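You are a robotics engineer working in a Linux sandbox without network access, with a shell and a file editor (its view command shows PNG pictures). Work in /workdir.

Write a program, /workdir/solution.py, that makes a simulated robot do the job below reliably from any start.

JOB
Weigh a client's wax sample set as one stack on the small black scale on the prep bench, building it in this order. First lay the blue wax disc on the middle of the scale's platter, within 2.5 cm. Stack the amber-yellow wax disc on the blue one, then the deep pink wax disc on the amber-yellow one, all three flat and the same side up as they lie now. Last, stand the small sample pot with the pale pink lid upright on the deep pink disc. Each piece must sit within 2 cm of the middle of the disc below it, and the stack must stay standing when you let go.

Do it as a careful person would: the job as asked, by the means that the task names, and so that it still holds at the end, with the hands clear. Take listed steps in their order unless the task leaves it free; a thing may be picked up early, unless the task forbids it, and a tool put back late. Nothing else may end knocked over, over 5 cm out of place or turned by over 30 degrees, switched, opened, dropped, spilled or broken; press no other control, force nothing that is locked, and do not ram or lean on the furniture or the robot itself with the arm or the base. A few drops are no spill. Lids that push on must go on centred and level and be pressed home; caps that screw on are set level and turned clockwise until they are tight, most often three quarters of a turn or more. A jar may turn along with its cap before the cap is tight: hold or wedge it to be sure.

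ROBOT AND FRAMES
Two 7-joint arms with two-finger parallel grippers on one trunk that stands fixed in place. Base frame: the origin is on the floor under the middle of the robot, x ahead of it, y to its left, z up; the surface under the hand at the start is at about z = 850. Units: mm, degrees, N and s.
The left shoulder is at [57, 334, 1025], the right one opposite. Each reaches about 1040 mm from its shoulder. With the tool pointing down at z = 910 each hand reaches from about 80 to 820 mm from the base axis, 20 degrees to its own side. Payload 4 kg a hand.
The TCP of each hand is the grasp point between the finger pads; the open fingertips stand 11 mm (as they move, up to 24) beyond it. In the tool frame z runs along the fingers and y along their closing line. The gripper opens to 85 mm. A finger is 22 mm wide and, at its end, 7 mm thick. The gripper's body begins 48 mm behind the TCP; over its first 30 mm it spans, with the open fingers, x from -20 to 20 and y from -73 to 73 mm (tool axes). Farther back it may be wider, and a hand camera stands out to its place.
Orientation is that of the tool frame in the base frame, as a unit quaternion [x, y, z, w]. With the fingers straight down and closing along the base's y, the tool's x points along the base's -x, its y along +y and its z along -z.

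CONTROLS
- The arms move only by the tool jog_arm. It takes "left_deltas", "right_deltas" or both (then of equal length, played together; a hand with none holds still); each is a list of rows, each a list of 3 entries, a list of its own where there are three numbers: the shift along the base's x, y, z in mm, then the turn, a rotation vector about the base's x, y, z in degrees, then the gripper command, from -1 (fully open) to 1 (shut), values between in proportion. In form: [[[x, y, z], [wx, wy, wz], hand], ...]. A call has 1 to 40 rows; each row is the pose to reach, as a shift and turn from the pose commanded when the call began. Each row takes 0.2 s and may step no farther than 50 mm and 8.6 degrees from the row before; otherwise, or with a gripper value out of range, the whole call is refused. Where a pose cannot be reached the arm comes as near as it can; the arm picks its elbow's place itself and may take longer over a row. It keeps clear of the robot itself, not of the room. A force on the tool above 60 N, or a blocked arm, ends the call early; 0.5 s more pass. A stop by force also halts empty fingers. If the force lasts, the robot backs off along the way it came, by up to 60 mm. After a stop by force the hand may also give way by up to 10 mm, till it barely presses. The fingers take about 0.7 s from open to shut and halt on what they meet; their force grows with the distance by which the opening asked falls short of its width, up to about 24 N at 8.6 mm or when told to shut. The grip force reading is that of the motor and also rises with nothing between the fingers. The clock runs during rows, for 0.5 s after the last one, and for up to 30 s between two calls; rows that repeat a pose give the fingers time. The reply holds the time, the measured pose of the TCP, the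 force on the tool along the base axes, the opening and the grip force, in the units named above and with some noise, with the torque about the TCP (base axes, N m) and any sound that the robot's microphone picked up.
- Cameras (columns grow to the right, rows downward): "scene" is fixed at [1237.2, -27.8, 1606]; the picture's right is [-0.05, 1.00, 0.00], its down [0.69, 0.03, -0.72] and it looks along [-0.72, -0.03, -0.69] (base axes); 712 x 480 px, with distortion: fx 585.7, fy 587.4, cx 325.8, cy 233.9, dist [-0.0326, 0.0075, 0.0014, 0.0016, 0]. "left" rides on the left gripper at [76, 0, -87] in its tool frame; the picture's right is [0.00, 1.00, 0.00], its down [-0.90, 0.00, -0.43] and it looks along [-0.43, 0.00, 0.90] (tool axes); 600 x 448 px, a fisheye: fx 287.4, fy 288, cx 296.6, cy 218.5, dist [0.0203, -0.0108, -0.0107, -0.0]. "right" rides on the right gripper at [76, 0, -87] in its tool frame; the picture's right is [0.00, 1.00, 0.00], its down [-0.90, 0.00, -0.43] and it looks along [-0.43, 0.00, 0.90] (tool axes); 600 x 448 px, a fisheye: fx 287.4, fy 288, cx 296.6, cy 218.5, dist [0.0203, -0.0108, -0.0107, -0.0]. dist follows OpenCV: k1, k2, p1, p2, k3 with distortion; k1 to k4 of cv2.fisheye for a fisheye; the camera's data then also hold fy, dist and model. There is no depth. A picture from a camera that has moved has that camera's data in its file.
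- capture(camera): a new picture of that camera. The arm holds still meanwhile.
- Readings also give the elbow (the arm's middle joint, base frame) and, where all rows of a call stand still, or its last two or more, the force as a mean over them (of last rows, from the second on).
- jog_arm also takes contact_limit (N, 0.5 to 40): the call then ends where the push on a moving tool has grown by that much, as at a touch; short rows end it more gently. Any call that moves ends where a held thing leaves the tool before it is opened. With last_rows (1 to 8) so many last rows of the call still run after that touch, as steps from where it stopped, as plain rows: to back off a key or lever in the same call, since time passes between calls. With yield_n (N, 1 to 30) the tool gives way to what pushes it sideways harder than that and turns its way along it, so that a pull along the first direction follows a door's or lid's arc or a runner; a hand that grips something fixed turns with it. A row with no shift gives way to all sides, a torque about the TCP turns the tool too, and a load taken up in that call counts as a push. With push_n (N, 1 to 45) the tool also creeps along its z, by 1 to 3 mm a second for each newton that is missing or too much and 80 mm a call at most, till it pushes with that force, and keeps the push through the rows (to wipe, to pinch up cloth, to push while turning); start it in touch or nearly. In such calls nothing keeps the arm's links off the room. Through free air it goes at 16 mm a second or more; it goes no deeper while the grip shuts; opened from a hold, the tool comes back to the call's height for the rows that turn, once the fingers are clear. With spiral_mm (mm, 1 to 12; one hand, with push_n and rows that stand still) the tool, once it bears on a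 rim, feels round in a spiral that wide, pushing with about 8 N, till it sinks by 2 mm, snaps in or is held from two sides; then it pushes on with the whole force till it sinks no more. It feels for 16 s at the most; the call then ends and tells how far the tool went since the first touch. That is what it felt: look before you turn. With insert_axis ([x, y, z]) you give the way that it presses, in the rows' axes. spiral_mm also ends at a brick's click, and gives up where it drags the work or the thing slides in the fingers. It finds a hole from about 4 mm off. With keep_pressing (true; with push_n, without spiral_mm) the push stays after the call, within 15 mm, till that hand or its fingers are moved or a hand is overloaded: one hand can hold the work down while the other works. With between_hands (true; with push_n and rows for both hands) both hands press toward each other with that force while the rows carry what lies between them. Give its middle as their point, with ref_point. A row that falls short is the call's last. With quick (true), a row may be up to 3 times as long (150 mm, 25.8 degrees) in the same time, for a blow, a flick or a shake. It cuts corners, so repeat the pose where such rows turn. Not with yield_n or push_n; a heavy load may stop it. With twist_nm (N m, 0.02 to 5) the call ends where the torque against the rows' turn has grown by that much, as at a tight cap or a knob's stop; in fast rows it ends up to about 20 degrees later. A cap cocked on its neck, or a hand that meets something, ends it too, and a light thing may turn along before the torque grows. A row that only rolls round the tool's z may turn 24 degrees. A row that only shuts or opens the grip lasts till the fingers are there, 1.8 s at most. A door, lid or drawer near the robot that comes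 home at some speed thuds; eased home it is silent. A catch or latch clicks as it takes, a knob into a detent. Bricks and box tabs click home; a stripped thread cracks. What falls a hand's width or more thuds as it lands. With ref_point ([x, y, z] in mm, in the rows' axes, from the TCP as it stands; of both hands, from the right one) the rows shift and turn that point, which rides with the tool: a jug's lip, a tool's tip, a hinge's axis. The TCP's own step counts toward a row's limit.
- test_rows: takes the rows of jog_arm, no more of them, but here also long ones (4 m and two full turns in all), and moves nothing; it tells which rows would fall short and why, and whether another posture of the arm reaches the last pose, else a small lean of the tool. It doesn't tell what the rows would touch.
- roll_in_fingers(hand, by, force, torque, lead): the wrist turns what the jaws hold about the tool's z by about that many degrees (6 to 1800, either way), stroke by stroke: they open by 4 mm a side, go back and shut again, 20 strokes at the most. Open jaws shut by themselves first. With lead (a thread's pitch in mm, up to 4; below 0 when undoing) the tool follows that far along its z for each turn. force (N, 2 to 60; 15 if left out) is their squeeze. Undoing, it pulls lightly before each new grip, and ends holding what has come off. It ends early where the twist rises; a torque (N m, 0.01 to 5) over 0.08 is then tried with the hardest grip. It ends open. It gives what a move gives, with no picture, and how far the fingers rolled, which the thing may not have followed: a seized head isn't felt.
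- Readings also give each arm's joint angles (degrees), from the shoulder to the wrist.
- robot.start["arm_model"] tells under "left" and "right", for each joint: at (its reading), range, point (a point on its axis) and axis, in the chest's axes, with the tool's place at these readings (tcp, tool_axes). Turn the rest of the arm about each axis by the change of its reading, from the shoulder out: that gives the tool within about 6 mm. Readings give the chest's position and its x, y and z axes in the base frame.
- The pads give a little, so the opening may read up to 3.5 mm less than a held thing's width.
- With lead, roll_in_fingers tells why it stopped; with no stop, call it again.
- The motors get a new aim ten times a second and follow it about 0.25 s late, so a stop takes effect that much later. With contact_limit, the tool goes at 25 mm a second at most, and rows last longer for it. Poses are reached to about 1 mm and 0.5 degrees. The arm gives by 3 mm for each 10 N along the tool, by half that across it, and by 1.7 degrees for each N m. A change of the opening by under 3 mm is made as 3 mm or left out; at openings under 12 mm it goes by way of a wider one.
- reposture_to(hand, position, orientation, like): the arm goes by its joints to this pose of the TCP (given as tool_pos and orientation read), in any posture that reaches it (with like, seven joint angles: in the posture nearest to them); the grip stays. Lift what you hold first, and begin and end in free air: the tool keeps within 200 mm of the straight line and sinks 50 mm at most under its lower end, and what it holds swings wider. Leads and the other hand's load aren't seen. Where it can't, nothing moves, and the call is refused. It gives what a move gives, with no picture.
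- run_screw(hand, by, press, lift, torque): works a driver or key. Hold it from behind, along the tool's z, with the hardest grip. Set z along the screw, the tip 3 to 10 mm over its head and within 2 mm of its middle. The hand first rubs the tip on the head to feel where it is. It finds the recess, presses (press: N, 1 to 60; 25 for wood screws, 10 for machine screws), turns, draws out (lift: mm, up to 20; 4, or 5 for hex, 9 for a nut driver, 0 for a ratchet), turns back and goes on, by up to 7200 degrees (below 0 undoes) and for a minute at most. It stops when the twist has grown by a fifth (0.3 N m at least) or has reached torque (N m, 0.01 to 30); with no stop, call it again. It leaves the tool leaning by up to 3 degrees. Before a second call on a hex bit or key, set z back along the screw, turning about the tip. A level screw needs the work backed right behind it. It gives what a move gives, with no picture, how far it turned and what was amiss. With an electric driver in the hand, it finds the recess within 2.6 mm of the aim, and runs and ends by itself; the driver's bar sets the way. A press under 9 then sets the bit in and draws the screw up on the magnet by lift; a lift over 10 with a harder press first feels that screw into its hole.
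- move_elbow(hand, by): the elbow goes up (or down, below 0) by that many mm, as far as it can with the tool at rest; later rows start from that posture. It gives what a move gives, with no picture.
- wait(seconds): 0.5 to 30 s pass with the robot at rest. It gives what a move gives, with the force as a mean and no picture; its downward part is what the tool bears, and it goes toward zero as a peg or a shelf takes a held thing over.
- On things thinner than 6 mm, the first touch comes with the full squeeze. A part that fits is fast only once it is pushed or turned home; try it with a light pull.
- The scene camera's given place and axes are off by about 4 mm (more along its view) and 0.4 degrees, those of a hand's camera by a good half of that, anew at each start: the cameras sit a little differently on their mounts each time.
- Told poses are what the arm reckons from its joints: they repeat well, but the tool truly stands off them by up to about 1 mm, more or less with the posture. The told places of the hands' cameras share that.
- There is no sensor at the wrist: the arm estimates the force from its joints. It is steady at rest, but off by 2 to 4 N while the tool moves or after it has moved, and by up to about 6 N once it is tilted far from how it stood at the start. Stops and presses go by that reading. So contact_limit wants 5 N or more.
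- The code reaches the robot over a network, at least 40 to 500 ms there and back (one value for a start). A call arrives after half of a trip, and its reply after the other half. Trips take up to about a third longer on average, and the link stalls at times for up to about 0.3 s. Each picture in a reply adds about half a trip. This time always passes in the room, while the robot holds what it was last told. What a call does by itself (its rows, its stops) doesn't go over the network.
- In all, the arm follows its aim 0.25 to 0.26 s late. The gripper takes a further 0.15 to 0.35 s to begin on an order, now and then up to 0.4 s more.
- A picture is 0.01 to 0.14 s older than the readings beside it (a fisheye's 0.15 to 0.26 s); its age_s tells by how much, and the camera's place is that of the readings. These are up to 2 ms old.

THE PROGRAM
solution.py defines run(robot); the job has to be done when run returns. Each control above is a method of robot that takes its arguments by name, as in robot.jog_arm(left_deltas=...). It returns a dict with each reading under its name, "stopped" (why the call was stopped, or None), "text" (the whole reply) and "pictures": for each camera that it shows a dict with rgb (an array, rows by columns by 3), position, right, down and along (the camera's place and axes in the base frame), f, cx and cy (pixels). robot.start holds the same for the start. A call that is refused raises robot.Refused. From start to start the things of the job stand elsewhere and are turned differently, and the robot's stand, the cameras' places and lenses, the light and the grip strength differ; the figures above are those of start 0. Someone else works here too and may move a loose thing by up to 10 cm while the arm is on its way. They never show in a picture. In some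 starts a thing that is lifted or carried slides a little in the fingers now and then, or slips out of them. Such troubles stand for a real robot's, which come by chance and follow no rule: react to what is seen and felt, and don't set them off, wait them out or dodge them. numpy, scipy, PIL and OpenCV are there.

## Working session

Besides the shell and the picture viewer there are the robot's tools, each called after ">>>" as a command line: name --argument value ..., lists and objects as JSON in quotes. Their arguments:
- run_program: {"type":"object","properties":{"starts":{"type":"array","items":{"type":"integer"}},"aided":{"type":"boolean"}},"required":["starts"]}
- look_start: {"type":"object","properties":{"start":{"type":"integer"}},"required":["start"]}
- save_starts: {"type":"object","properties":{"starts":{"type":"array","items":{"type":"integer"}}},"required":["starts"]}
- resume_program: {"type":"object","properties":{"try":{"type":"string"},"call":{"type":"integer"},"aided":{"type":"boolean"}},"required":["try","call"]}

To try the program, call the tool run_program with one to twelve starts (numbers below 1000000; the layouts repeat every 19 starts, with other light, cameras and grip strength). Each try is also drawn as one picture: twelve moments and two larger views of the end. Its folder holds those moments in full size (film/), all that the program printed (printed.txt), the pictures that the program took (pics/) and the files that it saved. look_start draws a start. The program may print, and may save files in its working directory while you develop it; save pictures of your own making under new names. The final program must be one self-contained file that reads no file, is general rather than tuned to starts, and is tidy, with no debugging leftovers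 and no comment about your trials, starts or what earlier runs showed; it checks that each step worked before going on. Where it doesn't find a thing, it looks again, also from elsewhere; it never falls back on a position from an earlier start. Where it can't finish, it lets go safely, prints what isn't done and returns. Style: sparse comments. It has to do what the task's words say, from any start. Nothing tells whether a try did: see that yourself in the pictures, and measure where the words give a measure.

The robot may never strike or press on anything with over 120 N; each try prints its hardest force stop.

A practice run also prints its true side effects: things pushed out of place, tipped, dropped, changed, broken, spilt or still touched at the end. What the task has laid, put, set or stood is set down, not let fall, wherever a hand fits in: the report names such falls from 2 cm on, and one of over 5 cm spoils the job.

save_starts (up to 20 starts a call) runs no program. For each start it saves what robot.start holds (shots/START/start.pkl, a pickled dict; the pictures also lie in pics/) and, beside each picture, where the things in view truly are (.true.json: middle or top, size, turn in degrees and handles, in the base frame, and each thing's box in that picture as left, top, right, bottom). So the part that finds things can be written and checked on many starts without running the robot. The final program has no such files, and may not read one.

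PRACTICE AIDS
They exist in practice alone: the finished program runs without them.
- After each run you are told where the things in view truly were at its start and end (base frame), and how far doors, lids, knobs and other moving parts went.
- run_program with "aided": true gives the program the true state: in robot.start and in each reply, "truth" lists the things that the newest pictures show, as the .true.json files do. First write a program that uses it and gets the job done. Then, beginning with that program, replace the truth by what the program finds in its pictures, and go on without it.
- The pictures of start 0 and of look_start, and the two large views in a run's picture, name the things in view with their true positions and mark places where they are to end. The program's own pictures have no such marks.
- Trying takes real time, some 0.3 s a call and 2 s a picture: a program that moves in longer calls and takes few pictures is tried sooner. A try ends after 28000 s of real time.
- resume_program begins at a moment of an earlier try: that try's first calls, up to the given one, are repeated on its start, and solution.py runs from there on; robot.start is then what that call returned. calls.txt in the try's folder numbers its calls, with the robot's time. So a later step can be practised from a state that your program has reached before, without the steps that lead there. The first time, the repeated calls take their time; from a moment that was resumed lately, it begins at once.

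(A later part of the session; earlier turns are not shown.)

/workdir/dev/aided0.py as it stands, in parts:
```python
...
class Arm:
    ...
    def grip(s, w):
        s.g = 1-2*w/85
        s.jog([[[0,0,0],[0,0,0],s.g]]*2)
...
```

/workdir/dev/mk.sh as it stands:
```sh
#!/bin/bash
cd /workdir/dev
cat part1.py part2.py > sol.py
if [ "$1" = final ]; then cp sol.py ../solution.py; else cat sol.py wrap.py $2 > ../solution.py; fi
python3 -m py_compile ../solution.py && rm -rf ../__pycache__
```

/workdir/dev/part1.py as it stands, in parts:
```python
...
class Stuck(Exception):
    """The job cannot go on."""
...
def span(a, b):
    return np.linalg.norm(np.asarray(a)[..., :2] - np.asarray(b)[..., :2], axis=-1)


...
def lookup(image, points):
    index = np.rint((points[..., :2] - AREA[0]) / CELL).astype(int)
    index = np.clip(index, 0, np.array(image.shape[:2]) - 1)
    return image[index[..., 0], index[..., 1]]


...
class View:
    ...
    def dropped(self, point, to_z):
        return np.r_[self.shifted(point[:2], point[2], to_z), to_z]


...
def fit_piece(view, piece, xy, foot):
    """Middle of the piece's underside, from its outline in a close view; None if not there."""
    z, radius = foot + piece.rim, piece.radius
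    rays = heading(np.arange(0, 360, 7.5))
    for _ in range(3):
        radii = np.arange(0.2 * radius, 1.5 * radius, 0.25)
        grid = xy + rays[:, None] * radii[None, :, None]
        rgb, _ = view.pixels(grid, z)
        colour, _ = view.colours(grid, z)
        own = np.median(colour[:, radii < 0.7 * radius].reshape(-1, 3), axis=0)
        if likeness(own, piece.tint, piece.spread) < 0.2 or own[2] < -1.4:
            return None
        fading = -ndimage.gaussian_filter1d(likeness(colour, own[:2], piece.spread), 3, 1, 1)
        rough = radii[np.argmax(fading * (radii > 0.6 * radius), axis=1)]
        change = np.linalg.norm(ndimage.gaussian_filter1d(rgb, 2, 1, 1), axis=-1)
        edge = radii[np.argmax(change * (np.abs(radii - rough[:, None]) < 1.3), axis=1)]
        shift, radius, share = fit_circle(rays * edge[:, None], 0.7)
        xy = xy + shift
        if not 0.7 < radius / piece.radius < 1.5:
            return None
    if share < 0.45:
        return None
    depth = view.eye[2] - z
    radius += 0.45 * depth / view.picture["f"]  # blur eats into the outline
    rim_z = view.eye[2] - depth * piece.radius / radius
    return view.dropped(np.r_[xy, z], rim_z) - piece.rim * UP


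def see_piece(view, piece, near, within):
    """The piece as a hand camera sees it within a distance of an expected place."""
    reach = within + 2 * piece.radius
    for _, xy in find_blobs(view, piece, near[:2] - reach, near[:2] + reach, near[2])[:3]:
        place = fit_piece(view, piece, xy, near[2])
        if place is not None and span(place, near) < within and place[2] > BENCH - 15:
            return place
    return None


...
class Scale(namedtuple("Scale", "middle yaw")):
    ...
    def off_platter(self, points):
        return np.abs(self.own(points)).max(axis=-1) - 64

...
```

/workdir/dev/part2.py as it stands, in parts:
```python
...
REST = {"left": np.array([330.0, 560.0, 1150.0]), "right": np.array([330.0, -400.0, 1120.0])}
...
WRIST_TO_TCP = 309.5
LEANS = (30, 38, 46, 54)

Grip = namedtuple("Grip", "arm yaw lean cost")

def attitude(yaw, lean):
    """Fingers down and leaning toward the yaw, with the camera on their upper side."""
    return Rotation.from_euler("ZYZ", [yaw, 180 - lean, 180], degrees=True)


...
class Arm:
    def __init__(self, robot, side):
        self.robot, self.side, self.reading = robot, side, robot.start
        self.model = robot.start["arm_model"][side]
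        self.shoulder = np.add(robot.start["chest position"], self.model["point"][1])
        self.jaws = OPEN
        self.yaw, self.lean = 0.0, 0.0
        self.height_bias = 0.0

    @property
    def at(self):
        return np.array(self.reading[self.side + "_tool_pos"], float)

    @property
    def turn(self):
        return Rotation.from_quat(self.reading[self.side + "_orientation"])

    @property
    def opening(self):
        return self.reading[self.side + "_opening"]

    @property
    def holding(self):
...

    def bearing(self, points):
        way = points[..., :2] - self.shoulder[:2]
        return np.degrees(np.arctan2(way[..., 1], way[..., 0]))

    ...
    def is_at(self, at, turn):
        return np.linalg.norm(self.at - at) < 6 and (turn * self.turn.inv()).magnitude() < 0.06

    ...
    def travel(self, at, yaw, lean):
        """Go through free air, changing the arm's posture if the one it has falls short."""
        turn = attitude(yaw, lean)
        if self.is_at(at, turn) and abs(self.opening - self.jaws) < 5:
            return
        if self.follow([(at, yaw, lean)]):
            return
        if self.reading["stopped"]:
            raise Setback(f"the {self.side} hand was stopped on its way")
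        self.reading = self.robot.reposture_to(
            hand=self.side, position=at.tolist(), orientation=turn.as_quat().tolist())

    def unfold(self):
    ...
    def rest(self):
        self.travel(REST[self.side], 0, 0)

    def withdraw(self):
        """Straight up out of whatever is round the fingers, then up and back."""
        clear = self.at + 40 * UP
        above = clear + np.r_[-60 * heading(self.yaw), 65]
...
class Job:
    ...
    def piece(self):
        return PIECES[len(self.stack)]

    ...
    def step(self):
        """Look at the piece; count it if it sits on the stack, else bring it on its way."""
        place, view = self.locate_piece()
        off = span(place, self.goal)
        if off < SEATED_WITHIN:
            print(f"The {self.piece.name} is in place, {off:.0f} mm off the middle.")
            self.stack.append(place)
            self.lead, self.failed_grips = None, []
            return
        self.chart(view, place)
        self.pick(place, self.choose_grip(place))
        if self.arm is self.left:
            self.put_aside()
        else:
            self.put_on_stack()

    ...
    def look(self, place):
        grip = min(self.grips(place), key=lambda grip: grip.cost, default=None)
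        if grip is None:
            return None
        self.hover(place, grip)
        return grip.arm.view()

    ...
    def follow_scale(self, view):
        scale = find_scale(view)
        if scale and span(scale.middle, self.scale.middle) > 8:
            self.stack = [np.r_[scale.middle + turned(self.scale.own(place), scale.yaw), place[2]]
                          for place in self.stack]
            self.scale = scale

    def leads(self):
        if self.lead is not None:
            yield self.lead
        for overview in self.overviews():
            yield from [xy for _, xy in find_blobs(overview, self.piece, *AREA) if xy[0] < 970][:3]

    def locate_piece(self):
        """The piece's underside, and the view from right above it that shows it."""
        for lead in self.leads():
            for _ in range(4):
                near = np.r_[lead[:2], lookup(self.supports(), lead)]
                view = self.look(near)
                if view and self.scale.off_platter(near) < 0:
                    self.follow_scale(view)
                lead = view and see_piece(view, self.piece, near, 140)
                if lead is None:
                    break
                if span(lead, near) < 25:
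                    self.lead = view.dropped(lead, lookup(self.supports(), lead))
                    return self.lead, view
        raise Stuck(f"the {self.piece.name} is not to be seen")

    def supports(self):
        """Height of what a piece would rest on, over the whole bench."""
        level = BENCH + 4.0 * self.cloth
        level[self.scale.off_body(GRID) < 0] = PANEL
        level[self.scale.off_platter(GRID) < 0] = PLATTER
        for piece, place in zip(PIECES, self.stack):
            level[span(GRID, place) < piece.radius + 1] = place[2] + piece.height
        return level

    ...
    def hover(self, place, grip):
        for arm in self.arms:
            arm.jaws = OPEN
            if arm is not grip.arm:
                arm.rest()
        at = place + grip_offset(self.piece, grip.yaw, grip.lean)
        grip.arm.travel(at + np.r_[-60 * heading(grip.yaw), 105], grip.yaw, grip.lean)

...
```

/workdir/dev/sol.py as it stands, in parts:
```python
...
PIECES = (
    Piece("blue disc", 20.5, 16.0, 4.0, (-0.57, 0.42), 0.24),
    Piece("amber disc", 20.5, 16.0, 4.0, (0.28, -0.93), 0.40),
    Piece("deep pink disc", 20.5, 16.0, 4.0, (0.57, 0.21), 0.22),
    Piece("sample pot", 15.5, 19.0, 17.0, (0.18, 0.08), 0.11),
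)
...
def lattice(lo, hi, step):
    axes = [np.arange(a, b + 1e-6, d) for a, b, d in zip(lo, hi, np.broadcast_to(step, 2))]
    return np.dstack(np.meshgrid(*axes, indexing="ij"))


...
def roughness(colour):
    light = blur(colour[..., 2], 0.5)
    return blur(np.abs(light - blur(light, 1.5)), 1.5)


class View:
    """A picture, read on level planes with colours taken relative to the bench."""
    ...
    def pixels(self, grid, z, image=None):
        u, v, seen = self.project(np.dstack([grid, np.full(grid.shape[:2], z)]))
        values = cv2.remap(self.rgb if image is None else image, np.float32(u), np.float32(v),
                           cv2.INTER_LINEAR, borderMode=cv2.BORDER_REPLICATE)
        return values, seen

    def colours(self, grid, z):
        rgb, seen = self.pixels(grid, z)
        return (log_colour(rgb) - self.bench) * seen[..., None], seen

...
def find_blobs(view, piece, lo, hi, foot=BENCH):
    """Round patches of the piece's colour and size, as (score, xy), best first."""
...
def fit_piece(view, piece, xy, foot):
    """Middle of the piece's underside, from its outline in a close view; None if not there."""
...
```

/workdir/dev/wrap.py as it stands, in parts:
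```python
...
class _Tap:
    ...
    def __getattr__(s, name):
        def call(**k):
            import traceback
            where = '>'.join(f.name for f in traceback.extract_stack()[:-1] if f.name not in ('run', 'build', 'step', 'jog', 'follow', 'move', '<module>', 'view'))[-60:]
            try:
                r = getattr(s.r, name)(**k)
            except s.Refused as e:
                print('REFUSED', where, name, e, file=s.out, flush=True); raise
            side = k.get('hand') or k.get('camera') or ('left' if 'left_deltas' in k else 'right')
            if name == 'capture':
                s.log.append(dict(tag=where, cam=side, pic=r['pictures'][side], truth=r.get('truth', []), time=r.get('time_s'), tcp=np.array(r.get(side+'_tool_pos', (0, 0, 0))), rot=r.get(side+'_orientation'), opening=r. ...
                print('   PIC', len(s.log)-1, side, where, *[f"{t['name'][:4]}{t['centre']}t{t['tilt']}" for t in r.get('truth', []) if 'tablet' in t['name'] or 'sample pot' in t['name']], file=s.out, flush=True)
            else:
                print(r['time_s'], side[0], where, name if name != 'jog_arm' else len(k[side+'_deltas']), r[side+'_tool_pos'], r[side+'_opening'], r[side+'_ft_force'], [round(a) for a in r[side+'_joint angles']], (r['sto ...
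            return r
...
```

```bash
cd /workdir && sed -i "s/'<module>', 'view'))/'<module>', 'view', '_run_module_as_main', '_run_code'))/" dev/wrap.py; sed 's/_run_module_as_main>_run_code>//; s/azul.*rose[^ ]* [^ ]* [^ ]* //' runs/007_start0/trace.txt | cut -c1-200 | sed -n '76,140p'; ls runs/007_start0/pics | head -80 | tr '\n' ' '
```

```text
149.2 r locate_piece>look>hover>travel 17 [573.8, 142.7, 982.4] 85.2 [0.4, 0.4, -1.3] [20, 44, -46, 73, 46, 48, -30]  
   PIC 27 right locate_piece>look samp[622.0, 188.0, 859.0]t0
152.2 r pick 4 [619.2, 184.4, 908.9] 45.3 [0.2, 2.5, -0.2] [25, 55, -41, 64, 49, 45, -28]  
   PIC 28 right pick samp[622.0, 188.0, 859.0]t0
154.8 r pick 7 [619.6, 183.3, 877.4] 45.3 [-1.2, 2.8, -0.5] [25, 57, -40, 66, 50, 41, -29]  
   PIC 29 right pick samp[622.0, 188.0, 859.0]t0
156.8 r pick>set_jaws 2 [619.8, 183.1, 877.9] 30.3 [-1.1, 2.8, -0.4] [25, 57, -40, 66, 50, 41, -29]  
162.4 r put_on_stack>carry 23 [758.6, -142.4, 905.4] 30.3 [0.2, 2.8, 0.1] [-3, 50, -37, 74, 46, 38, -30]  
   PIC 30 right put_on_stack>check_hold samp[764.0, -142.0, 887.0]t0
164.9 r put_on_stack>carry 6 [757.2, -218.3, 924.0] 30.3 [-0.2, 2.1, -1.0] [-10, 46, -37, 77, 45, 39, -31]  
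   PIC 31 right put_on_stack>check_hold samp[763.0, -219.0, 906.0]t0
167.7 r put_on_stack 8 [802.6, -268.6, 968.6] 30.3 [-0.6, 1.7, -1.9] [-14, 50, -41, 62, 40, 49, -17]  
172.3 r put_on_stack>set_down 40 [803.3, -269.3, 956.5] 30.3 [-1.5, 1.4, 0.4] [-14, 50, -40, 64, 40, 47, -18] stopped in row 19 (right hand): the force on the tool changed by as much as was asked; the
173.3 r put_on_stack>set_down 1 [803.4, -269.3, 956.9] 30.3 [-0.5, 0.9, -0.3] [-14, 50, -40, 63, 40, 48, -18]  
174.8 r ule_as_main>_run_code>put_on_stack>set_down>release>set_jaws 2 [803.3, -269.3, 956.9] 45.3 [-0.3, 1.4, -2.0] [-14, 50, -40, 63, 40, 48, -18]  
177.2 r ule_as_main>_run_code>put_on_stack>set_down>release>withdraw 7 [743.6, -278.2, 1061.9] 45.3 [-0.6, 2.4, -1.8] [-20, 38, -45, 67, 33, 55, -14]  
178.7 r locate_piece>look>hover>travel 1 [745.6, -277.4, 1062.9] 85.2 [-1.5, 1.0, -1.0] [-17, 38, -42, 66, 34, 56, -20]  
   PIC 32 right locate_piece>look samp[808.0, -269.0, 940.0]t0
182.6 r in>_run_code>locate_piece>leads>overviews>survey>rest>travel 12 [329.5, -399.5, 1120.0] 85.2 [0.2, 1.9, -0.9] [-64, -6, -43, 97, -4, 87, 22]  
   PIC 33 scene module_as_main>_run_code>locate_piece>leads>overviews>survey samp[808.0, -269.0, 940.0]t0
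187.1 r locate_piece>look>hover>travel 11 [687.9, -300.7, 1014.7] 85.2 [2.6, 2.1, -1.4] [-23, 32, -42, 85, 36, 44, -26]  
   PIC 34 right locate_piece>look samp[808.0, -269.0, 940.0]t0
190.7 r ain>_run_code>locate_piece>leads>overviews>look>hover>travel 6 [496.5, -268.4, 1091.6] 85.2 [-0.4, 1.0, -1.8] [-59, -2, -63, 106, -5, 45, 6]  
   PIC 35 right n_module_as_main>_run_code>locate_piece>leads>overviews>look samp[808.0, -269.0, 940.0]t0
195.3 r locate_piece>look>hover>travel 11 [337.7, -206.9, 982.4] 85.2 [1.5, 0.1, -0.4] [-72, -36, -91, 115, -7, 60, -80]  
   PIC 36 right locate_piece>look samp[808.0, -269.0, 940.0]t0
199.9 r locate_piece>look>hover>travel 13 [825.6, -281.8, 983.7] 85.2 [-0.8, 0.0, -0.5] [-164, -50, -144, 55, -38, 54, 22]  
   PIC 37 right locate_piece>look samp[808.0, -269.0, 940.0]t0
204.1 r ain>_run_code>locate_piece>leads>overviews>look>hover>travel 11 [506.1, -55.1, 1090.8] 85.2 [-0.6, 3.0, -0.1] [-116, -12, -136, 95, -18, 47, 19]  
   PIC 38 right n_module_as_main>_run_code>locate_piece>leads>overviews>look samp[808.0, -269.0, 940.0]t0
208.7 r locate_piece>look>hover>travel 12 [831.2, -342.6, 984.5] 85.2 [0.3, -0.5, -3.2] [-167, -52, -137, 52, -43, 57, 23]  
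   PIC 39 right locate_piece>look samp[808.0, -269.0, 940.0]t0
210.9 r locate_piece>look>hover>travel 4 [711.2, -397.4, 981.6] 85.2 [0.3, 3.0, -3.4] [-163, -37, -136, 84, -45, 44, 35]  
   PIC 40 right locate_piece>look samp[808.0, -269.0, 940.0]t0
215.0 r locate_piece>look>hover>travel 10 [820.8, -70.4, 982.5] 85.2 [1.2, 2.0, -1.6] [-149, -51, -143, 57, -44, 44, 27]  
   PIC 41 right locate_piece>look samp[808.0, -269.0, 940.0]t0
218.6 r ain>_run_code>locate_piece>leads>overviews>look>hover>travel 11 [515.6, 172.8, 1091.6] 85.2 [-2.1, 0.4, -0.5] [-114, -34, -141, 64, -31, 60, 20]  
   PIC 42 right n_module_as_main>_run_code>locate_piece>leads>overviews>look samp[808.0, -269.0, 940.0]t0
223.0 r locate_piece>look>hover>travel 11 [821.5, -64.8, 983.1] 85.2 [-1.4, 3.1, -3.7] [-148, -51, -144, 56, -44, 44, 26]  
   PIC 43 right locate_piece>look samp[808.0, -269.0, 940.0]t0
225.9 r locate_piece>look>hover>travel 4 [828.9, 55.0, 979.4] 85.2 [-2.3, 2.7, -4.2] [-143, -55, -147, 53, -48, 35, 29]  
   PIC 44 right locate_piece>look samp[808.0, -269.0, 940.0]t0
231.8 r module_as_main>_run_code>locate_piece>look>hover>rest>travel 19 [330.4, -399.2, 1120.2] 85.2 [1.2, 1.6, -0.4] [-129, 7, -120, 96, 6, 87, 8]  
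234.9 l locate_piece>look>hover>travel 11 [659.7, 366.8, 982.0] 85.2 [-1.4, 0.5, 1.5] [-19, 26, -22, 95, 20, 32, -16]  
   PIC 45 left locate_piece>look samp[808.0, -269.0, 940.0]t0
237.5 l ain>_run_code>locate_piece>leads>overviews>look>hover>travel 6 [497.1, 444.1, 1092.9] 85.2 [1.3, -0.8, 1.8] [-39, 0, -23, 106, -1, 44, 3]  
   PIC 46 left n_module_as_main>_run_code>locate_piece>leads>overviews>look samp[808.0, -269.0, 940.0]t0
240.3 l module_as_main>_run_code>locate_piece>look>hover>rest>travel 6 [330.0, 560.9, 1150.6] 85.2 [1.8, -0.5, 0.0] [-49, 6, -10, 81, 1, 93, 39]  
245.2 r locate_piece>look>hover>travel 20 [320.8, 336.1, 980.7] 85.2 [0.1, 0.3, -0.7] [-99, -41, -151, 70, -31, 45, 22]  
   PIC 47 right locate_piece>look samp[808.0, -269.0, 940.0]t0
248.7 r locate_piece>look>hover>travel 11 [353.0, -73.4, 983.7] 85.2 [-0.2, 2.0, -1.8] [-86, 1, -122, 129, -6, 22, 11]  
   PIC 48 right locate_piece>look samp[808.0, -269.0, 940.0]t0
253.2 r locate_piece>look>hover>travel 14 [837.3, 51.8, 980.8] 85.2 [-2.6, 0.2, -1.0] [-141, -58, -138, 49, -56, 40, 30]  
   PIC 49 right locate_piece>look samp[808.0, -269.0, 940.0]t0
256.5 r ain>_run_code>locate_piece>leads>overviews>look>hover>travel 10 [715.6, -266.7, 1093.2] 85.2 [0.8, 2.6, -3.0] [-148, -35, -124, 69, -42, 62, 28]  
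   PIC 50 right n_module_as_main>_run_code>locate_piece>leads>overviews>look samp[808.0, -269.0, 940.0]t0
259.2 r locate_piece>look>hover>travel 2 [758.1, -281.2, 1062.2] 85.2 [1.0, 0.6, -0.7] [-154, -42, -126, 63, -46, 62, 28]  
   PIC 51 right locate_piece>look samp[808.0, -269.0, 940.0]t0
263.0 r rest>travel 12 [329.6, -400.5, 1120.1] 85.2 [0.7, 1.4, -1.6] [-122, 9, -115, 96, 8, 88, 6]  
000_left.json 000_left.png 000_right.json 000_right.png 000_scene.json 000_scene.png 005_scene.json 005_scene.png 007_right.json 007_right.png 010_scene.json 010_scene.png 012_right.json 012_right.png 015_right.json 015_right.png 018_right.json 018_right.png 022_right.json 022_right.png 024_right.json 024_right.png 034_right.json 034_right.png 036_scene.json 036_scene.png 038_right.json 038_right.png 041_right.json 041_right.png 046_right.json 046_right.png 048_right.json 048_right.png 050_right.json 050_right.png 053_right.json 053_right.png 057_right.json 057_right.png 059_right.json 059_right.png 068_right.json 068_right.png 070_scene.json 070_scene.png 072_right.json 072_right.png 075_right.json 075_right.png 077_right.json 077_right.png 081_right.json 081_right.png 083_right.json 083_right.png 091_right.json 091_right.png 094_scene.json 094_scene.png 096_right.json 096_right.png 099_right.json 099_right.png 101_right.json 101_right.png 105_right.json 105_right.png 107_right.json 107_right.png 115_right.json 115_right.png 118_scene.json 118_scene.png 120_right.json 120_right.png 122_right.json 122_right.png 125_right.json 125_right.png 
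```

```bash
cd /workdir/dev && cat > t4.py <<'EOF'
from sol import *; import pickle,sys
np.set_printoptions(precision=2,suppress=True,linewidth=200)
L=pickle.load(open('/workdir/runs/007_start0/log.pkl','rb'))
o=[]
for i in (27,32,51):
    e=L[i]; v=View(e['pic']); t=[t for t in e['truth'] if 'sample pot' in t['name']][0]
    c=np.r_[t['centre'][:2],t['foot_top_z'][0]]; p=PIECES[3]
    print(i,v.bench,v.grain,find_blobs(v,p,c[:2]-170,c[:2]+170,c[2])[:5],fit_piece(v,p,c[:2],c[2]),c)
    g=lattice(c[:2]-30,c[:2]+30,0.15); col=v.colours(g,c[2]+17)[0]; print(col[200,200],col[200,200+120],roughness(v.colours(lattice(c[:2]-30,c[:2]+30,2),c[2]+17)[0])[15,5:26])
    o.append(np.vstack([cv2.resize(e['pic']['rgb'],(600,448)),cv2.resize(v.pixels(g,c[2]+17)[0].astype(np.uint8),(600,600))]))
cv2.imwrite('a.png',np.hstack(o)[:,:,::-1])
EOF
python3 t4.py
```

```text
27 [ 0.27 -0.05  5.23] 0.049266256 [(np.float32(0.7510975), array([622., 186.]))] [623.01 186.42 848.36] [622. 188. 850.]
[0.14 0.06 0.01] [ 0.01 -0.01 -0.05] [0.09 0.08 0.07 0.05 0.04 0.02 0.01 0.01 0.   0.   0.   0.   0.01 0.01 0.01 0.02 0.02 0.03 0.03 0.04 0.05]
32 [ 0.27 -0.06  5.29] 0.045833275 [(np.float32(0.16738592), array([ 804., -269.]))] None [ 808. -269.  930.]
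[0.01 0.05 0.09] [-0.26  0.06  0.27] [0.1  0.11 0.09 0.07 0.04 0.02 0.01 0.01 0.   0.   0.   0.   0.01 0.01 0.02 0.03 0.06 0.07 0.08 0.07 0.05]
51 [ 0.25 -0.06  5.27] 0.04487726 [(np.float32(0.3619991), array([ 806., -271.])), (np.float32(0.18192826), array([ 948., -423.]))] [ 808.41 -270.47  936.32] [ 808. -269.  930.]
[0.09 0.06 0.05] [-0.23  0.05  0.28] [0.11 0.12 0.1  0.07 0.05 0.03 0.01 0.01 0.   0.   0.   0.   0.01 0.01 0.02 0.03 0.05 0.07 0.07 0.06 0.04]
```

View /workdir/dev/a.png

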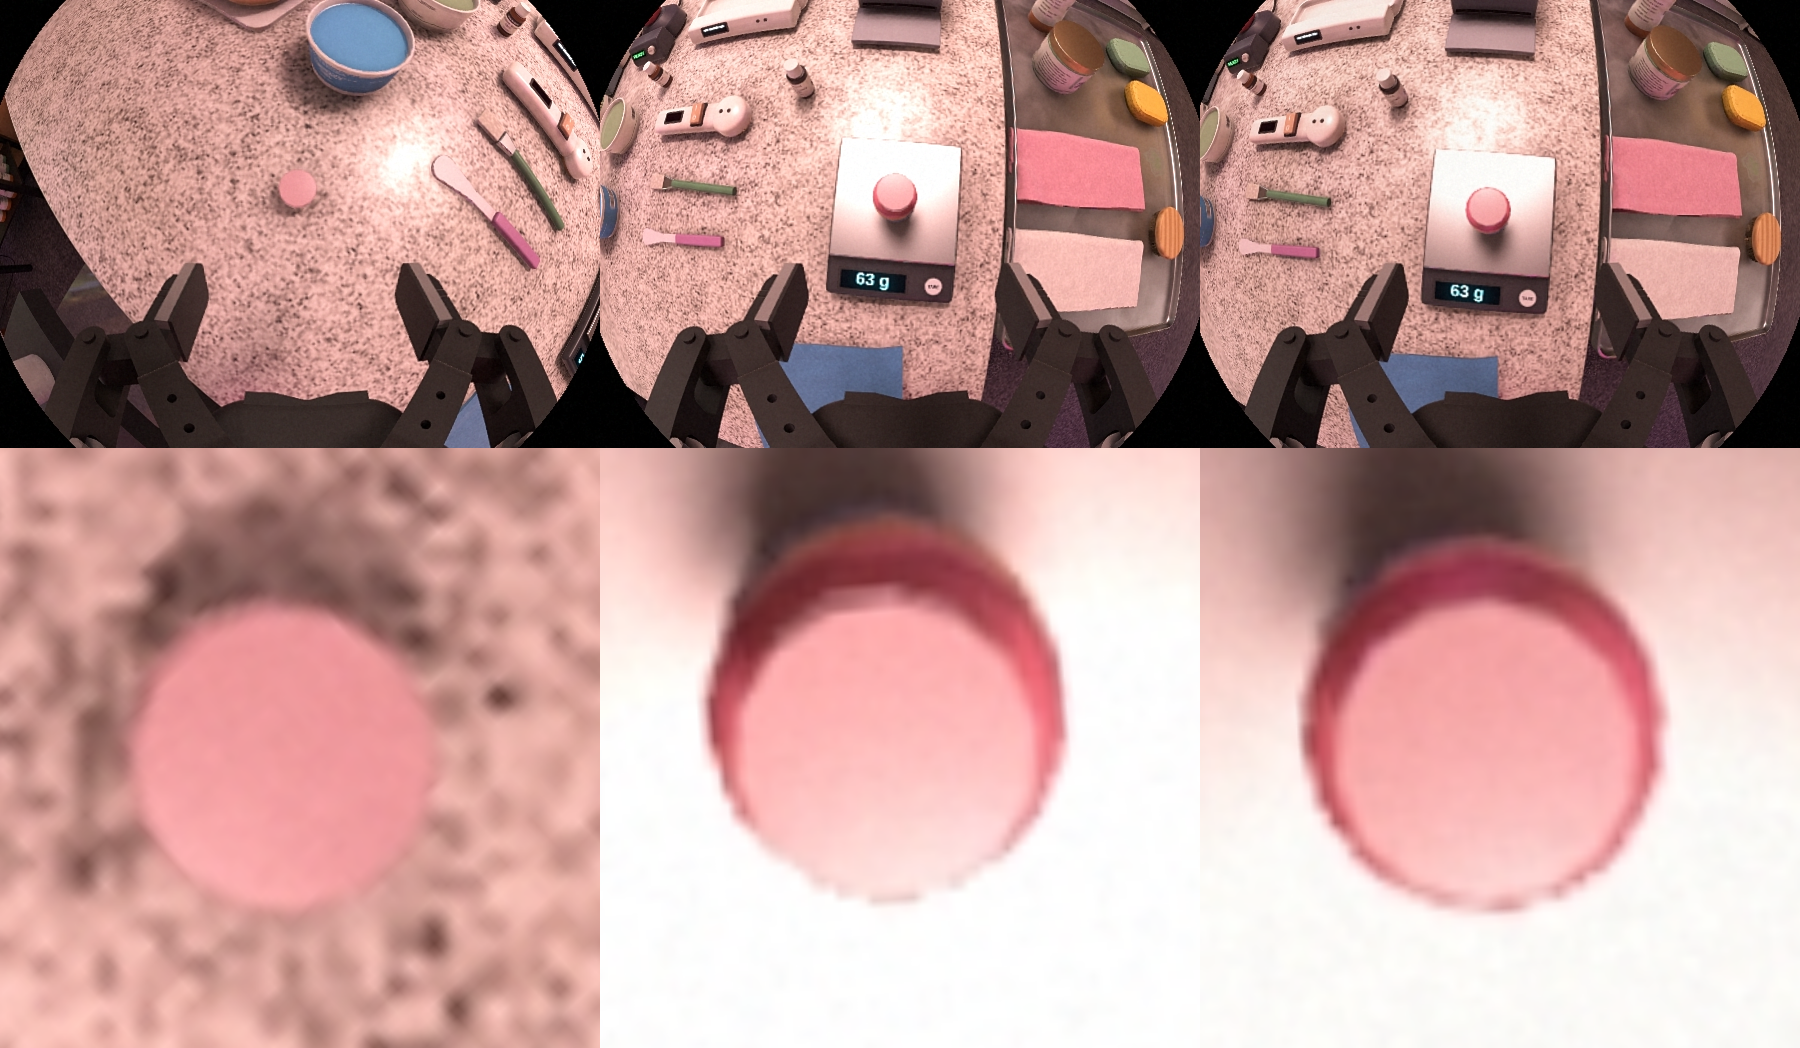

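```bash
cd /workdir/dev && python3 - <<'EOF'
p=open('part1.py').read()
p=p.replace('''        colour, _ = view.colours(grid, z)
        own = np.median''','''        colour, _ = view.colours(grid, z)
        # Glare clips the red first, and then the true tint is redder than it reads.
        clipped = (rgb[..., 0] > 245) & (rgb[..., 1] < 240)
        colour[clipped, 0] = np.maximum(colour[clipped, 0], piece.tint[0])
        own = np.median''')
p=p.replace('''    for _, xy in find_blobs(view, piece, near[:2] - reach, near[:2] + reach, near[2])[:3]:
''','''    blobs = find_blobs(view, piece, near[:2] - reach, near[:2] + reach, near[2])
    for xy in [xy for _, xy in blobs[:3]] + [near[:2]]:
''')
open('part1.py','w').write(p)
s=open('part2.py').read()
s=s.replace('''LEANS = (30, 38, 46, 54)
''','''LEANS = (30, 38, 46, 54)
EASY_JOINTS = [0, 0, 0, 90, 0, 90, 0]
''')
s=s.replace('''    def bearing(self''','''    @property
    def winding(self):
        """How far the shoulder's two turning joints are from their middles."""
        return np.abs(self.reading[self.side + "_joint angles"])[[0, 2]].max()

    def bearing(self''')
s=s.replace('''        self.reading = self.robot.reposture_to(
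            hand=self.side, position=at.tolist(), orientation=turn.as_quat().tolist())
''','''        self.reposture(at)

    def reposture(self, at):
        self.reading = self.robot.reposture_to(
            hand=self.side, position=at.tolist(), like=EASY_JOINTS,
            orientation=attitude(self.yaw, self.lean).as_quat().tolist())
''')
s=s.replace('''        self.travel(REST[self.side], 0, 0)
''','''        self.travel(REST[self.side], 0, 0)
        if self.winding > 70:
            with suppress(self.robot.Refused):
                self.reposture(REST[self.side])
''')
s=s.replace('''        turn = attitude(yaw, lean)
        if self.is_at(at, turn) and abs''','''        if self.is_at(at, attitude(yaw, lean)) and abs''')
s=s.replace("            if arm is not grip.arm:\n","            if arm is not grip.arm or arm.winding > 130:\n")
s=s.replace('''        if self.lead is not None:
            yield self.lead
''','''        if self.lead is not None:
            yield from self.lead[:2] + [(0, 0), (40, 0), (0, 40)]
''')
a=s.index("        for lead in self.leads():"); b=s.index("    def supports")
s=s[:a]+'''        for lead in self.leads():
            found = None
            for _ in range(3):
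                near = np.r_[lead[:2], lookup(self.supports(), lead)]
                view = self.look(near)
                if view and self.scale.off_platter(near) < 0:
                    self.follow_scale(view)
                lead = view and see_piece(view, self.piece, near, 140)
                if lead is None:
                    break
                found = view.dropped(lead, lookup(self.supports(), lead)), view
                if span(lead, near) < 25:
                    break
            if found:
                return found
        raise Stuck(f"the {self.piece.name} is not to be seen")

'''+s[b:]
s=s.replace('''        place, view = self.locate_piece()
''','''        place, view = self.locate_piece()
        self.lead = place
''')
open('part2.py','w').write(s)
EOF
./mk.sh dev; python3 t4.py | cut -c1-220 | grep '^[0-9]'
```

```text
27 [ 0.27 -0.05  5.23] 0.049266256 [(np.float32(0.7510975), array([622., 186.]))] [622.75 186.44 849.41] [622. 188. 850.]
32 [ 0.27 -0.06  5.29] 0.045833275 [(np.float32(0.16738592), array([ 804., -269.]))] [ 808.41 -270.33  930.93] [ 808. -269.  930.]
51 [ 0.25 -0.06  5.27] 0.04487726 [(np.float32(0.3619991), array([ 806., -271.])), (np.float32(0.18192826), array([ 948., -423.]))] [ 808.42 -270.53  934.28] [ 808. -269.  930.]
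```

>>> run_program --starts '[2,9,12,16,18]' --aided true

```text
start 2: the program ran to its end; ended at 168 s after 89 calls; force stops 0; side effects: none; picture: runs/008_start2/film.png
truly, at the start (base frame, mm): azulene wax tablet middle [471.0, 64.0, 858.0], turned 97.0 degrees; bench scale pan top [810.0, -170.0, 883.0], turned -90.0 degrees; honey wax tablet middle [640.0, 317.0, 858.0], turned -54.0 degrees; rose wax tablet middle [485.0, 372.0, 858.0], turned 34.0 degrees; sample pot of cream middle [606.0, 246.0, 859.0], turned 49.0 degrees; bench cloth middle [537.0, -98.0, 853.0], its own corners [[647.0, -191.0, 853.0], [632.0, 6.0, 854.0], [434.0, -8.0, 853.0], [449.0, -205.0, 853.0]], 100% lying open; bench scale tare button middle [724.0, -216.0, 875.0], slid to -0.0 (shut 0.0, open 3.0); bench scale middle [793.0, -170.0, 861.0], turned -90.0 degrees; gel spatula middle [740.0, 130.0, 855.0], turned 94.0 degrees; bench scale platter middle [812.0, -170.0, 881.0], slid to 0.4 (shut 0.0, open 6.0); open tub of contact gel middle [760.0, 340.0, 875.0], turned -90.0 degrees; prep bench end stack top drawer middle [617.0, -39.0, 698.0], slid to 0.0 (shut 0.0, open 343.0)
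truly, at the end (base frame, mm): azulene wax tablet middle [808.0, -171.0, 890.0], turned 71.0 degrees; bench scale pan top [810.0, -170.0, 882.0], turned -90.0 degrees; honey wax tablet middle [807.0, -169.0, 906.0], turned -85.0 degrees; rose wax tablet middle [806.0, -171.0, 922.0], turned -8.0 degrees; sample pot of cream middle [804.0, -171.0, 940.0], turned 19.0 degrees
truly, parts that move: bench scale tare button slides from 0 (shut) to 3 (open) mm: -0 at the start, -0 to -0 on the way, -0 at the end; bench scale platter slides from 0 (shut) to 6 (open) mm: 0.4 at the start, 0.4 to 2 on the way, 0.7 at the end; prep bench end stack top drawer slides from 0 (shut) to 343 (open) mm: 0 at the start, 0 to 0 on the way, 0 at the end; cordless firming wand power switch turns from -7 (shut) to 7 (open) degrees: -7 at the start, -7 to -7 on the way, -7 at the end; label printer print button slides from 0 (shut) to 3 (open) mm: -0 at the start, -0 to -0 on the way, -0 at the end; prep bench end stack second drawer slides from 0 (shut) to 343 (open) mm: 0 at the start, 0 to 0 on the way, 0 at the end; prep bench second-row stack top drawer slides from 0 (shut) to 343 (open) mm: -0 at the start, -0 to -0 on the way, -0 at the end; prep bench second-row stack second drawer slides from 0 (shut) to 343 (open) mm: 0 at the start, 0 to 0 on the way, 0 at the end
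The blue disc is in place, 2 mm off the middle.
The amber disc is in place, 2 mm off the middle.
The deep pink disc is in place, 2 mm off the middle.
The sample pot is in place, 2 mm off the middle.
The stack is complete.

start 9: the program ran to its end; ended at 189 s after 97 calls; force stops 0; side effects: rose wax tablet broken; picture: runs/008_start9/film.png
truly, at the start (base frame, mm): azulene wax tablet middle [740.0, -109.0, 858.0], turned -140.0 degrees; bench scale pan top [810.0, -270.0, 883.0], turned -90.0 degrees; honey wax tablet middle [531.0, 67.0, 858.0], turned 4.0 degrees; rose wax tablet middle [565.0, 171.0, 858.0], turned -176.0 degrees; sample pot of cream middle [669.0, -133.0, 859.0], turned -78.0 degrees; bench cloth middle [537.0, -198.0, 853.0], its own corners [[647.0, -291.0, 853.0], [632.0, -94.0, 854.0], [434.0, -108.0, 853.0], [449.0, -305.0, 853.0]], 100% lying open; bench scale tare button middle [724.0, -316.0, 875.0], slid to -0.0 (shut 0.0, open 3.0); bench scale middle [793.0, -270.0, 861.0], turned -90.0 degrees; bench scale platter middle [812.0, -270.0, 881.0], slid to 0.4 (shut 0.0, open 6.0); open tub of contact gel middle [760.0, 240.0, 875.0], turned -90.0 degrees; prep bench end stack top drawer middle [617.0, -139.0, 698.0], slid to 0.0 (shut 0.0, open 343.0); gel spatula middle [740.0, 30.0, 855.0], turned 94.0 degrees
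truly, at the end (base frame, mm): azulene wax tablet middle [809.0, -270.0, 890.0], turned -151.0 degrees; bench scale pan top [810.0, -270.0, 882.0], turned -90.0 degrees; honey wax tablet middle [810.0, -270.0, 906.0], turned -27.0 degrees; rose wax tablet middle [811.0, -270.0, 922.0], turned 148.0 degrees; sample pot of cream middle [813.0, -270.0, 940.0], turned -86.0 degrees; bench cloth middle [537.0, -198.0, 853.0], its own corners [[647.0, -291.0, 853.0], [632.0, -94.0, 854.0], [434.0, -108.0, 853.0], [449.0, -305.0, 853.0]], 100% lying open
truly, parts that move: bench scale tare button slides from 0 (shut) to 3 (open) mm: -0 at the start, -0 to -0 on the way, -0 at the end; bench scale platter slides from 0 (shut) to 6 (open) mm: 0.4 at the start, 0.4 to 1.9 on the way, 0.7 at the end; prep bench end stack top drawer slides from 0 (shut) to 343 (open) mm: 0 at the start, 0 to 0 on the way, 0 at the end; cordless firming wand power switch turns from -7 (shut) to 7 (open) degrees: -7 at the start, -7 to -7 on the way, -7 at the end; label printer print button slides from 0 (shut) to 3 (open) mm: -0 at the start, -0 to -0 on the way, -0 at the end; prep bench second-row stack top drawer slides from 0 (shut) to 343 (open) mm: -0 at the start, -0 to -0 on the way, -0 at the end; prep bench end stack second drawer slides from 0 (shut) to 343 (open) mm: 0 at the start, 0 to 0 on the way, 0 at the end; prep bench second-row stack second drawer slides from 0 (shut) to 343 (open) mm: 0 at the start, 0 to 0 on the way, 0 at the end
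Trying the blue disc again: it has moved.
The blue disc is in place, 1 mm off the middle.
The amber disc is in place, 0 mm off the middle.
The deep pink disc is in place, 3 mm off the middle.
The sample pot is in place, 1 mm off the middle.
The stack is complete.

start 12: the program ran to its end; ended at 190 s after 110 calls; force stops 0; side effects: none; picture: runs/008_start12/film.png
truly, at the start (base frame, mm): azulene wax tablet middle [718.0, 315.0, 858.0], turned 171.0 degrees; bench scale pan top [860.0, -170.0, 883.0], turned -90.0 degrees; honey wax tablet middle [598.0, 242.0, 858.0], turned -97.0 degrees; rose wax tablet middle [518.0, 251.0, 858.0], turned 163.0 degrees; sample pot of cream middle [785.0, 253.0, 859.0], turned -73.0 degrees; bench cloth middle [587.0, -98.0, 853.0], its own corners [[697.0, -191.0, 853.0], [682.0, 6.0, 854.0], [484.0, -8.0, 853.0], [499.0, -205.0, 853.0]], 100% lying open; bench scale tare button middle [774.0, -216.0, 875.0], slid to -0.0 (shut 0.0, open 3.0); open tub of contact gel middle [810.0, 340.0, 875.0], turned -90.0 degrees; prep bench end stack top drawer middle [667.0, -39.0, 698.0], slid to 0.0 (shut 0.0, open 343.0); prep bench second-row stack top drawer middle [667.0, 422.0, 698.0], slid to -0.0 (shut 0.0, open 343.0); bench scale middle [843.0, -170.0, 861.0], turned -90.0 degrees; gel spatula middle [790.0, 130.0, 855.0], turned 94.0 degrees
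truly, at the end (base frame, mm): azulene wax tablet middle [858.0, -171.0, 890.0], turned 144.0 degrees; bench scale pan top [860.0, -170.0, 882.0], turned -90.0 degrees; honey wax tablet middle [860.0, -172.0, 906.0], turned -129.0 degrees; rose wax tablet middle [861.0, -169.0, 922.0], turned 123.0 degrees; sample pot of cream middle [860.0, -169.0, 940.0], turned -99.0 degrees
truly, parts that move: bench scale tare button slides from 0 (shut) to 3 (open) mm: -0 at the start, -0 to -0 on the way, -0 at the end; prep bench end stack top drawer slides from 0 (shut) to 343 (open) mm: 0 at the start, 0 to 0 on the way, 0 at the end; prep bench second-row stack top drawer slides from 0 (shut) to 343 (open) mm: -0 at the start, -0 to -0 on the way, -0 at the end; bench scale platter slides from 0 (shut) to 6 (open) mm: 0.4 at the start, 0.4 to 2.2 on the way, 0.7 at the end; cordless firming wand power switch turns from -7 (shut) to 7 (open) degrees: -7 at the start, -7 to -7 on the way, -7 at the end; label printer print button slides from 0 (shut) to 3 (open) mm: -0 at the start, -0 to -0 on the way, -0 at the end; prep bench second-row stack second drawer slides from 0 (shut) to 343 (open) mm: 0 at the start, 0 to 0 on the way, 0 at the end
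Trying the blue disc again: it has moved.
The blue disc is in place, 0 mm off the middle.
The amber disc is in place, 0 mm off the middle.
Trying the deep pink disc again: it slipped out of the fingers.
The deep pink disc is in place, 4 mm off the middle.
The sample pot is in place, 1 mm off the middle.
The stack is complete.

start 16: the program ran to its end; ended at 287 s after 147 calls; force stops 0; side effects: rose wax tablet broken; picture: runs/008_start16/film.png
truly, at the start (base frame, mm): azulene wax tablet middle [521.0, 143.0, 858.0], turned 134.0 degrees; bench scale pan top [810.0, -170.0, 883.0], turned -90.0 degrees; honey wax tablet middle [658.0, 227.0, 858.0], turned 122.0 degrees; rose wax tablet middle [608.0, 410.0, 858.0], turned -124.0 degrees; sample pot of cream middle [853.0, -36.0, 859.0], turned 171.0 degrees; bench cloth middle [537.0, -98.0, 853.0], its own corners [[647.0, -191.0, 853.0], [632.0, 6.0, 854.0], [434.0, -8.0, 853.0], [449.0, -205.0, 853.0]], 100% lying open; bench scale tare button middle [724.0, -216.0, 875.0], slid to -0.0 (shut 0.0, open 3.0); bench scale middle [793.0, -170.0, 861.0], turned -90.0 degrees; bench scale platter middle [812.0, -170.0, 881.0], slid to 0.4 (shut 0.0, open 6.0); prep bench end stack top drawer middle [617.0, -39.0, 698.0], slid to 0.0 (shut 0.0, open 343.0); gel spatula middle [740.0, 130.0, 855.0], turned 94.0 degrees
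truly, at the end (base frame, mm): azulene wax tablet middle [808.0, -169.0, 890.0], turned 111.0 degrees; bench scale pan top [810.0, -170.0, 882.0], turned -90.0 degrees; honey wax tablet middle [810.0, -168.0, 906.0], turned 92.0 degrees; rose wax tablet middle [807.0, -169.0, 922.0], turned -162.0 degrees; sample pot of cream middle [810.0, -168.0, 940.0], turned -163.0 degrees
truly, parts that move: bench scale tare button slides from 0 (shut) to 3 (open) mm: -0 at the start, -0 to -0 on the way, -0 at the end; bench scale platter slides from 0 (shut) to 6 (open) mm: 0.4 at the start, 0.4 to 2 on the way, 0.7 at the end; prep bench end stack top drawer slides from 0 (shut) to 343 (open) mm: 0 at the start, 0 to 0 on the way, 0 at the end; cordless firming wand power switch turns from -7 (shut) to 7 (open) degrees: -7 at the start, -7 to -7 on the way, -7 at the end; prep bench second-row stack top drawer slides from 0 (shut) to 343 (open) mm: -0 at the start, -0 to -0 on the way, -0 at the end; prep bench end stack second drawer slides from 0 (shut) to 343 (open) mm: 0 at the start, 0 to 0 on the way, 0 at the end; label printer print button slides from 0 (shut) to 3 (open) mm: -0 at the start, -0 to -0 on the way, -0 at the end; prep bench second-row stack second drawer slides from 0 (shut) to 343 (open) mm: 0 at the start, 0 to 0 on the way, 0 at the end
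Trying the blue disc again: it slipped out of the fingers.
Trying the blue disc again: it slipped out of the fingers.
Trying the blue disc again: it slipped out of the fingers.
The blue disc is in place, 2 mm off the middle.
Trying the amber disc again: it slipped out of the fingers.
Trying the amber disc again: it slipped out of the fingers.
The amber disc is in place, 3 mm off the middle.
The deep pink disc is in place, 4 mm off the middle.
The sample pot is in place, 2 mm off the middle.
The stack is complete.

start 18: the program ran to its end; ended at 182 s after 91 calls; force stops 0; side effects: rose wax tablet broken; picture: runs/008_start18/film.png
truly, at the start (base frame, mm): azulene wax tablet middle [518.0, 204.0, 858.0], turned 170.0 degrees; bench scale pan top [860.0, -220.0, 883.0], turned -90.0 degrees; honey wax tablet middle [703.0, 10.0, 858.0], turned -70.0 degrees; rose wax tablet middle [513.0, 458.0, 858.0], turned -31.0 degrees; sample pot of cream middle [688.0, 233.0, 859.0], turned 53.0 degrees; bench cloth middle [587.0, -148.0, 853.0], its own corners [[697.0, -241.0, 853.0], [682.0, -44.0, 854.0], [484.0, -58.0, 853.0], [499.0, -255.0, 853.0]], 100% lying open; open tub of contact gel middle [810.0, 290.0, 875.0], turned -90.0 degrees; prep bench second-row stack top drawer middle [667.0, 372.0, 698.0], slid to -0.0 (shut 0.0, open 343.0); bench scale tare button middle [774.0, -266.0, 875.0], slid to -0.0 (shut 0.0, open 3.0); prep bench end stack top drawer middle [667.0, -89.0, 698.0], slid to 0.0 (shut 0.0, open 343.0); practice belly pad middle [860.0, 510.0, 880.0], turned -90.0 degrees; gel spatula middle [790.0, 80.0, 855.0], turned 94.0 degrees
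truly, at the end (base frame, mm): azulene wax tablet middle [858.0, -220.0, 890.0], turned 133.0 degrees; bench scale pan top [860.0, -220.0, 882.0], turned -90.0 degrees; honey wax tablet middle [860.0, -219.0, 906.0], turned -86.0 degrees; rose wax tablet middle [861.0, -220.0, 922.0], turned -79.0 degrees; sample pot of cream middle [862.0, -219.0, 940.0], turned 23.0 degrees; bench cloth middle [587.0, -148.0, 853.0], its own corners [[697.0, -241.0, 853.0], [682.0, -44.0, 854.0], [484.0, -58.0, 853.0], [499.0, -255.0, 853.0]], 100% lying open
truly, parts that move: prep bench second-row stack top drawer slides from 0 (shut) to 343 (open) mm: -0 at the start, -0 to -0 on the way, -0 at the end; bench scale tare button slides from 0 (shut) to 3 (open) mm: -0 at the start, -0 to -0 on the way, -0 at the end; prep bench end stack top drawer slides from 0 (shut) to 343 (open) mm: 0 at the start, 0 to 0 on the way, 0 at the end; bench scale platter slides from 0 (shut) to 6 (open) mm: 0.4 at the start, 0.4 to 2 on the way, 0.7 at the end; cordless firming wand power switch turns from -7 (shut) to 7 (open) degrees: -7 at the start, -7 to -7 on the way, -7 at the end; prep bench second-row stack second drawer slides from 0 (shut) to 343 (open) mm: 0 at the start, 0 to 0 on the way, 0 at the end; label printer print button slides from 0 (shut) to 3 (open) mm: -0 at the start, -0 to -0 on the way, -0 at the end
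The blue disc is in place, 2 mm off the middle.
The amber disc is in place, 1 mm off the middle.
The deep pink disc is in place, 2 mm off the middle.
The sample pot is in place, 1 mm off the middle.
The stack is complete.
```

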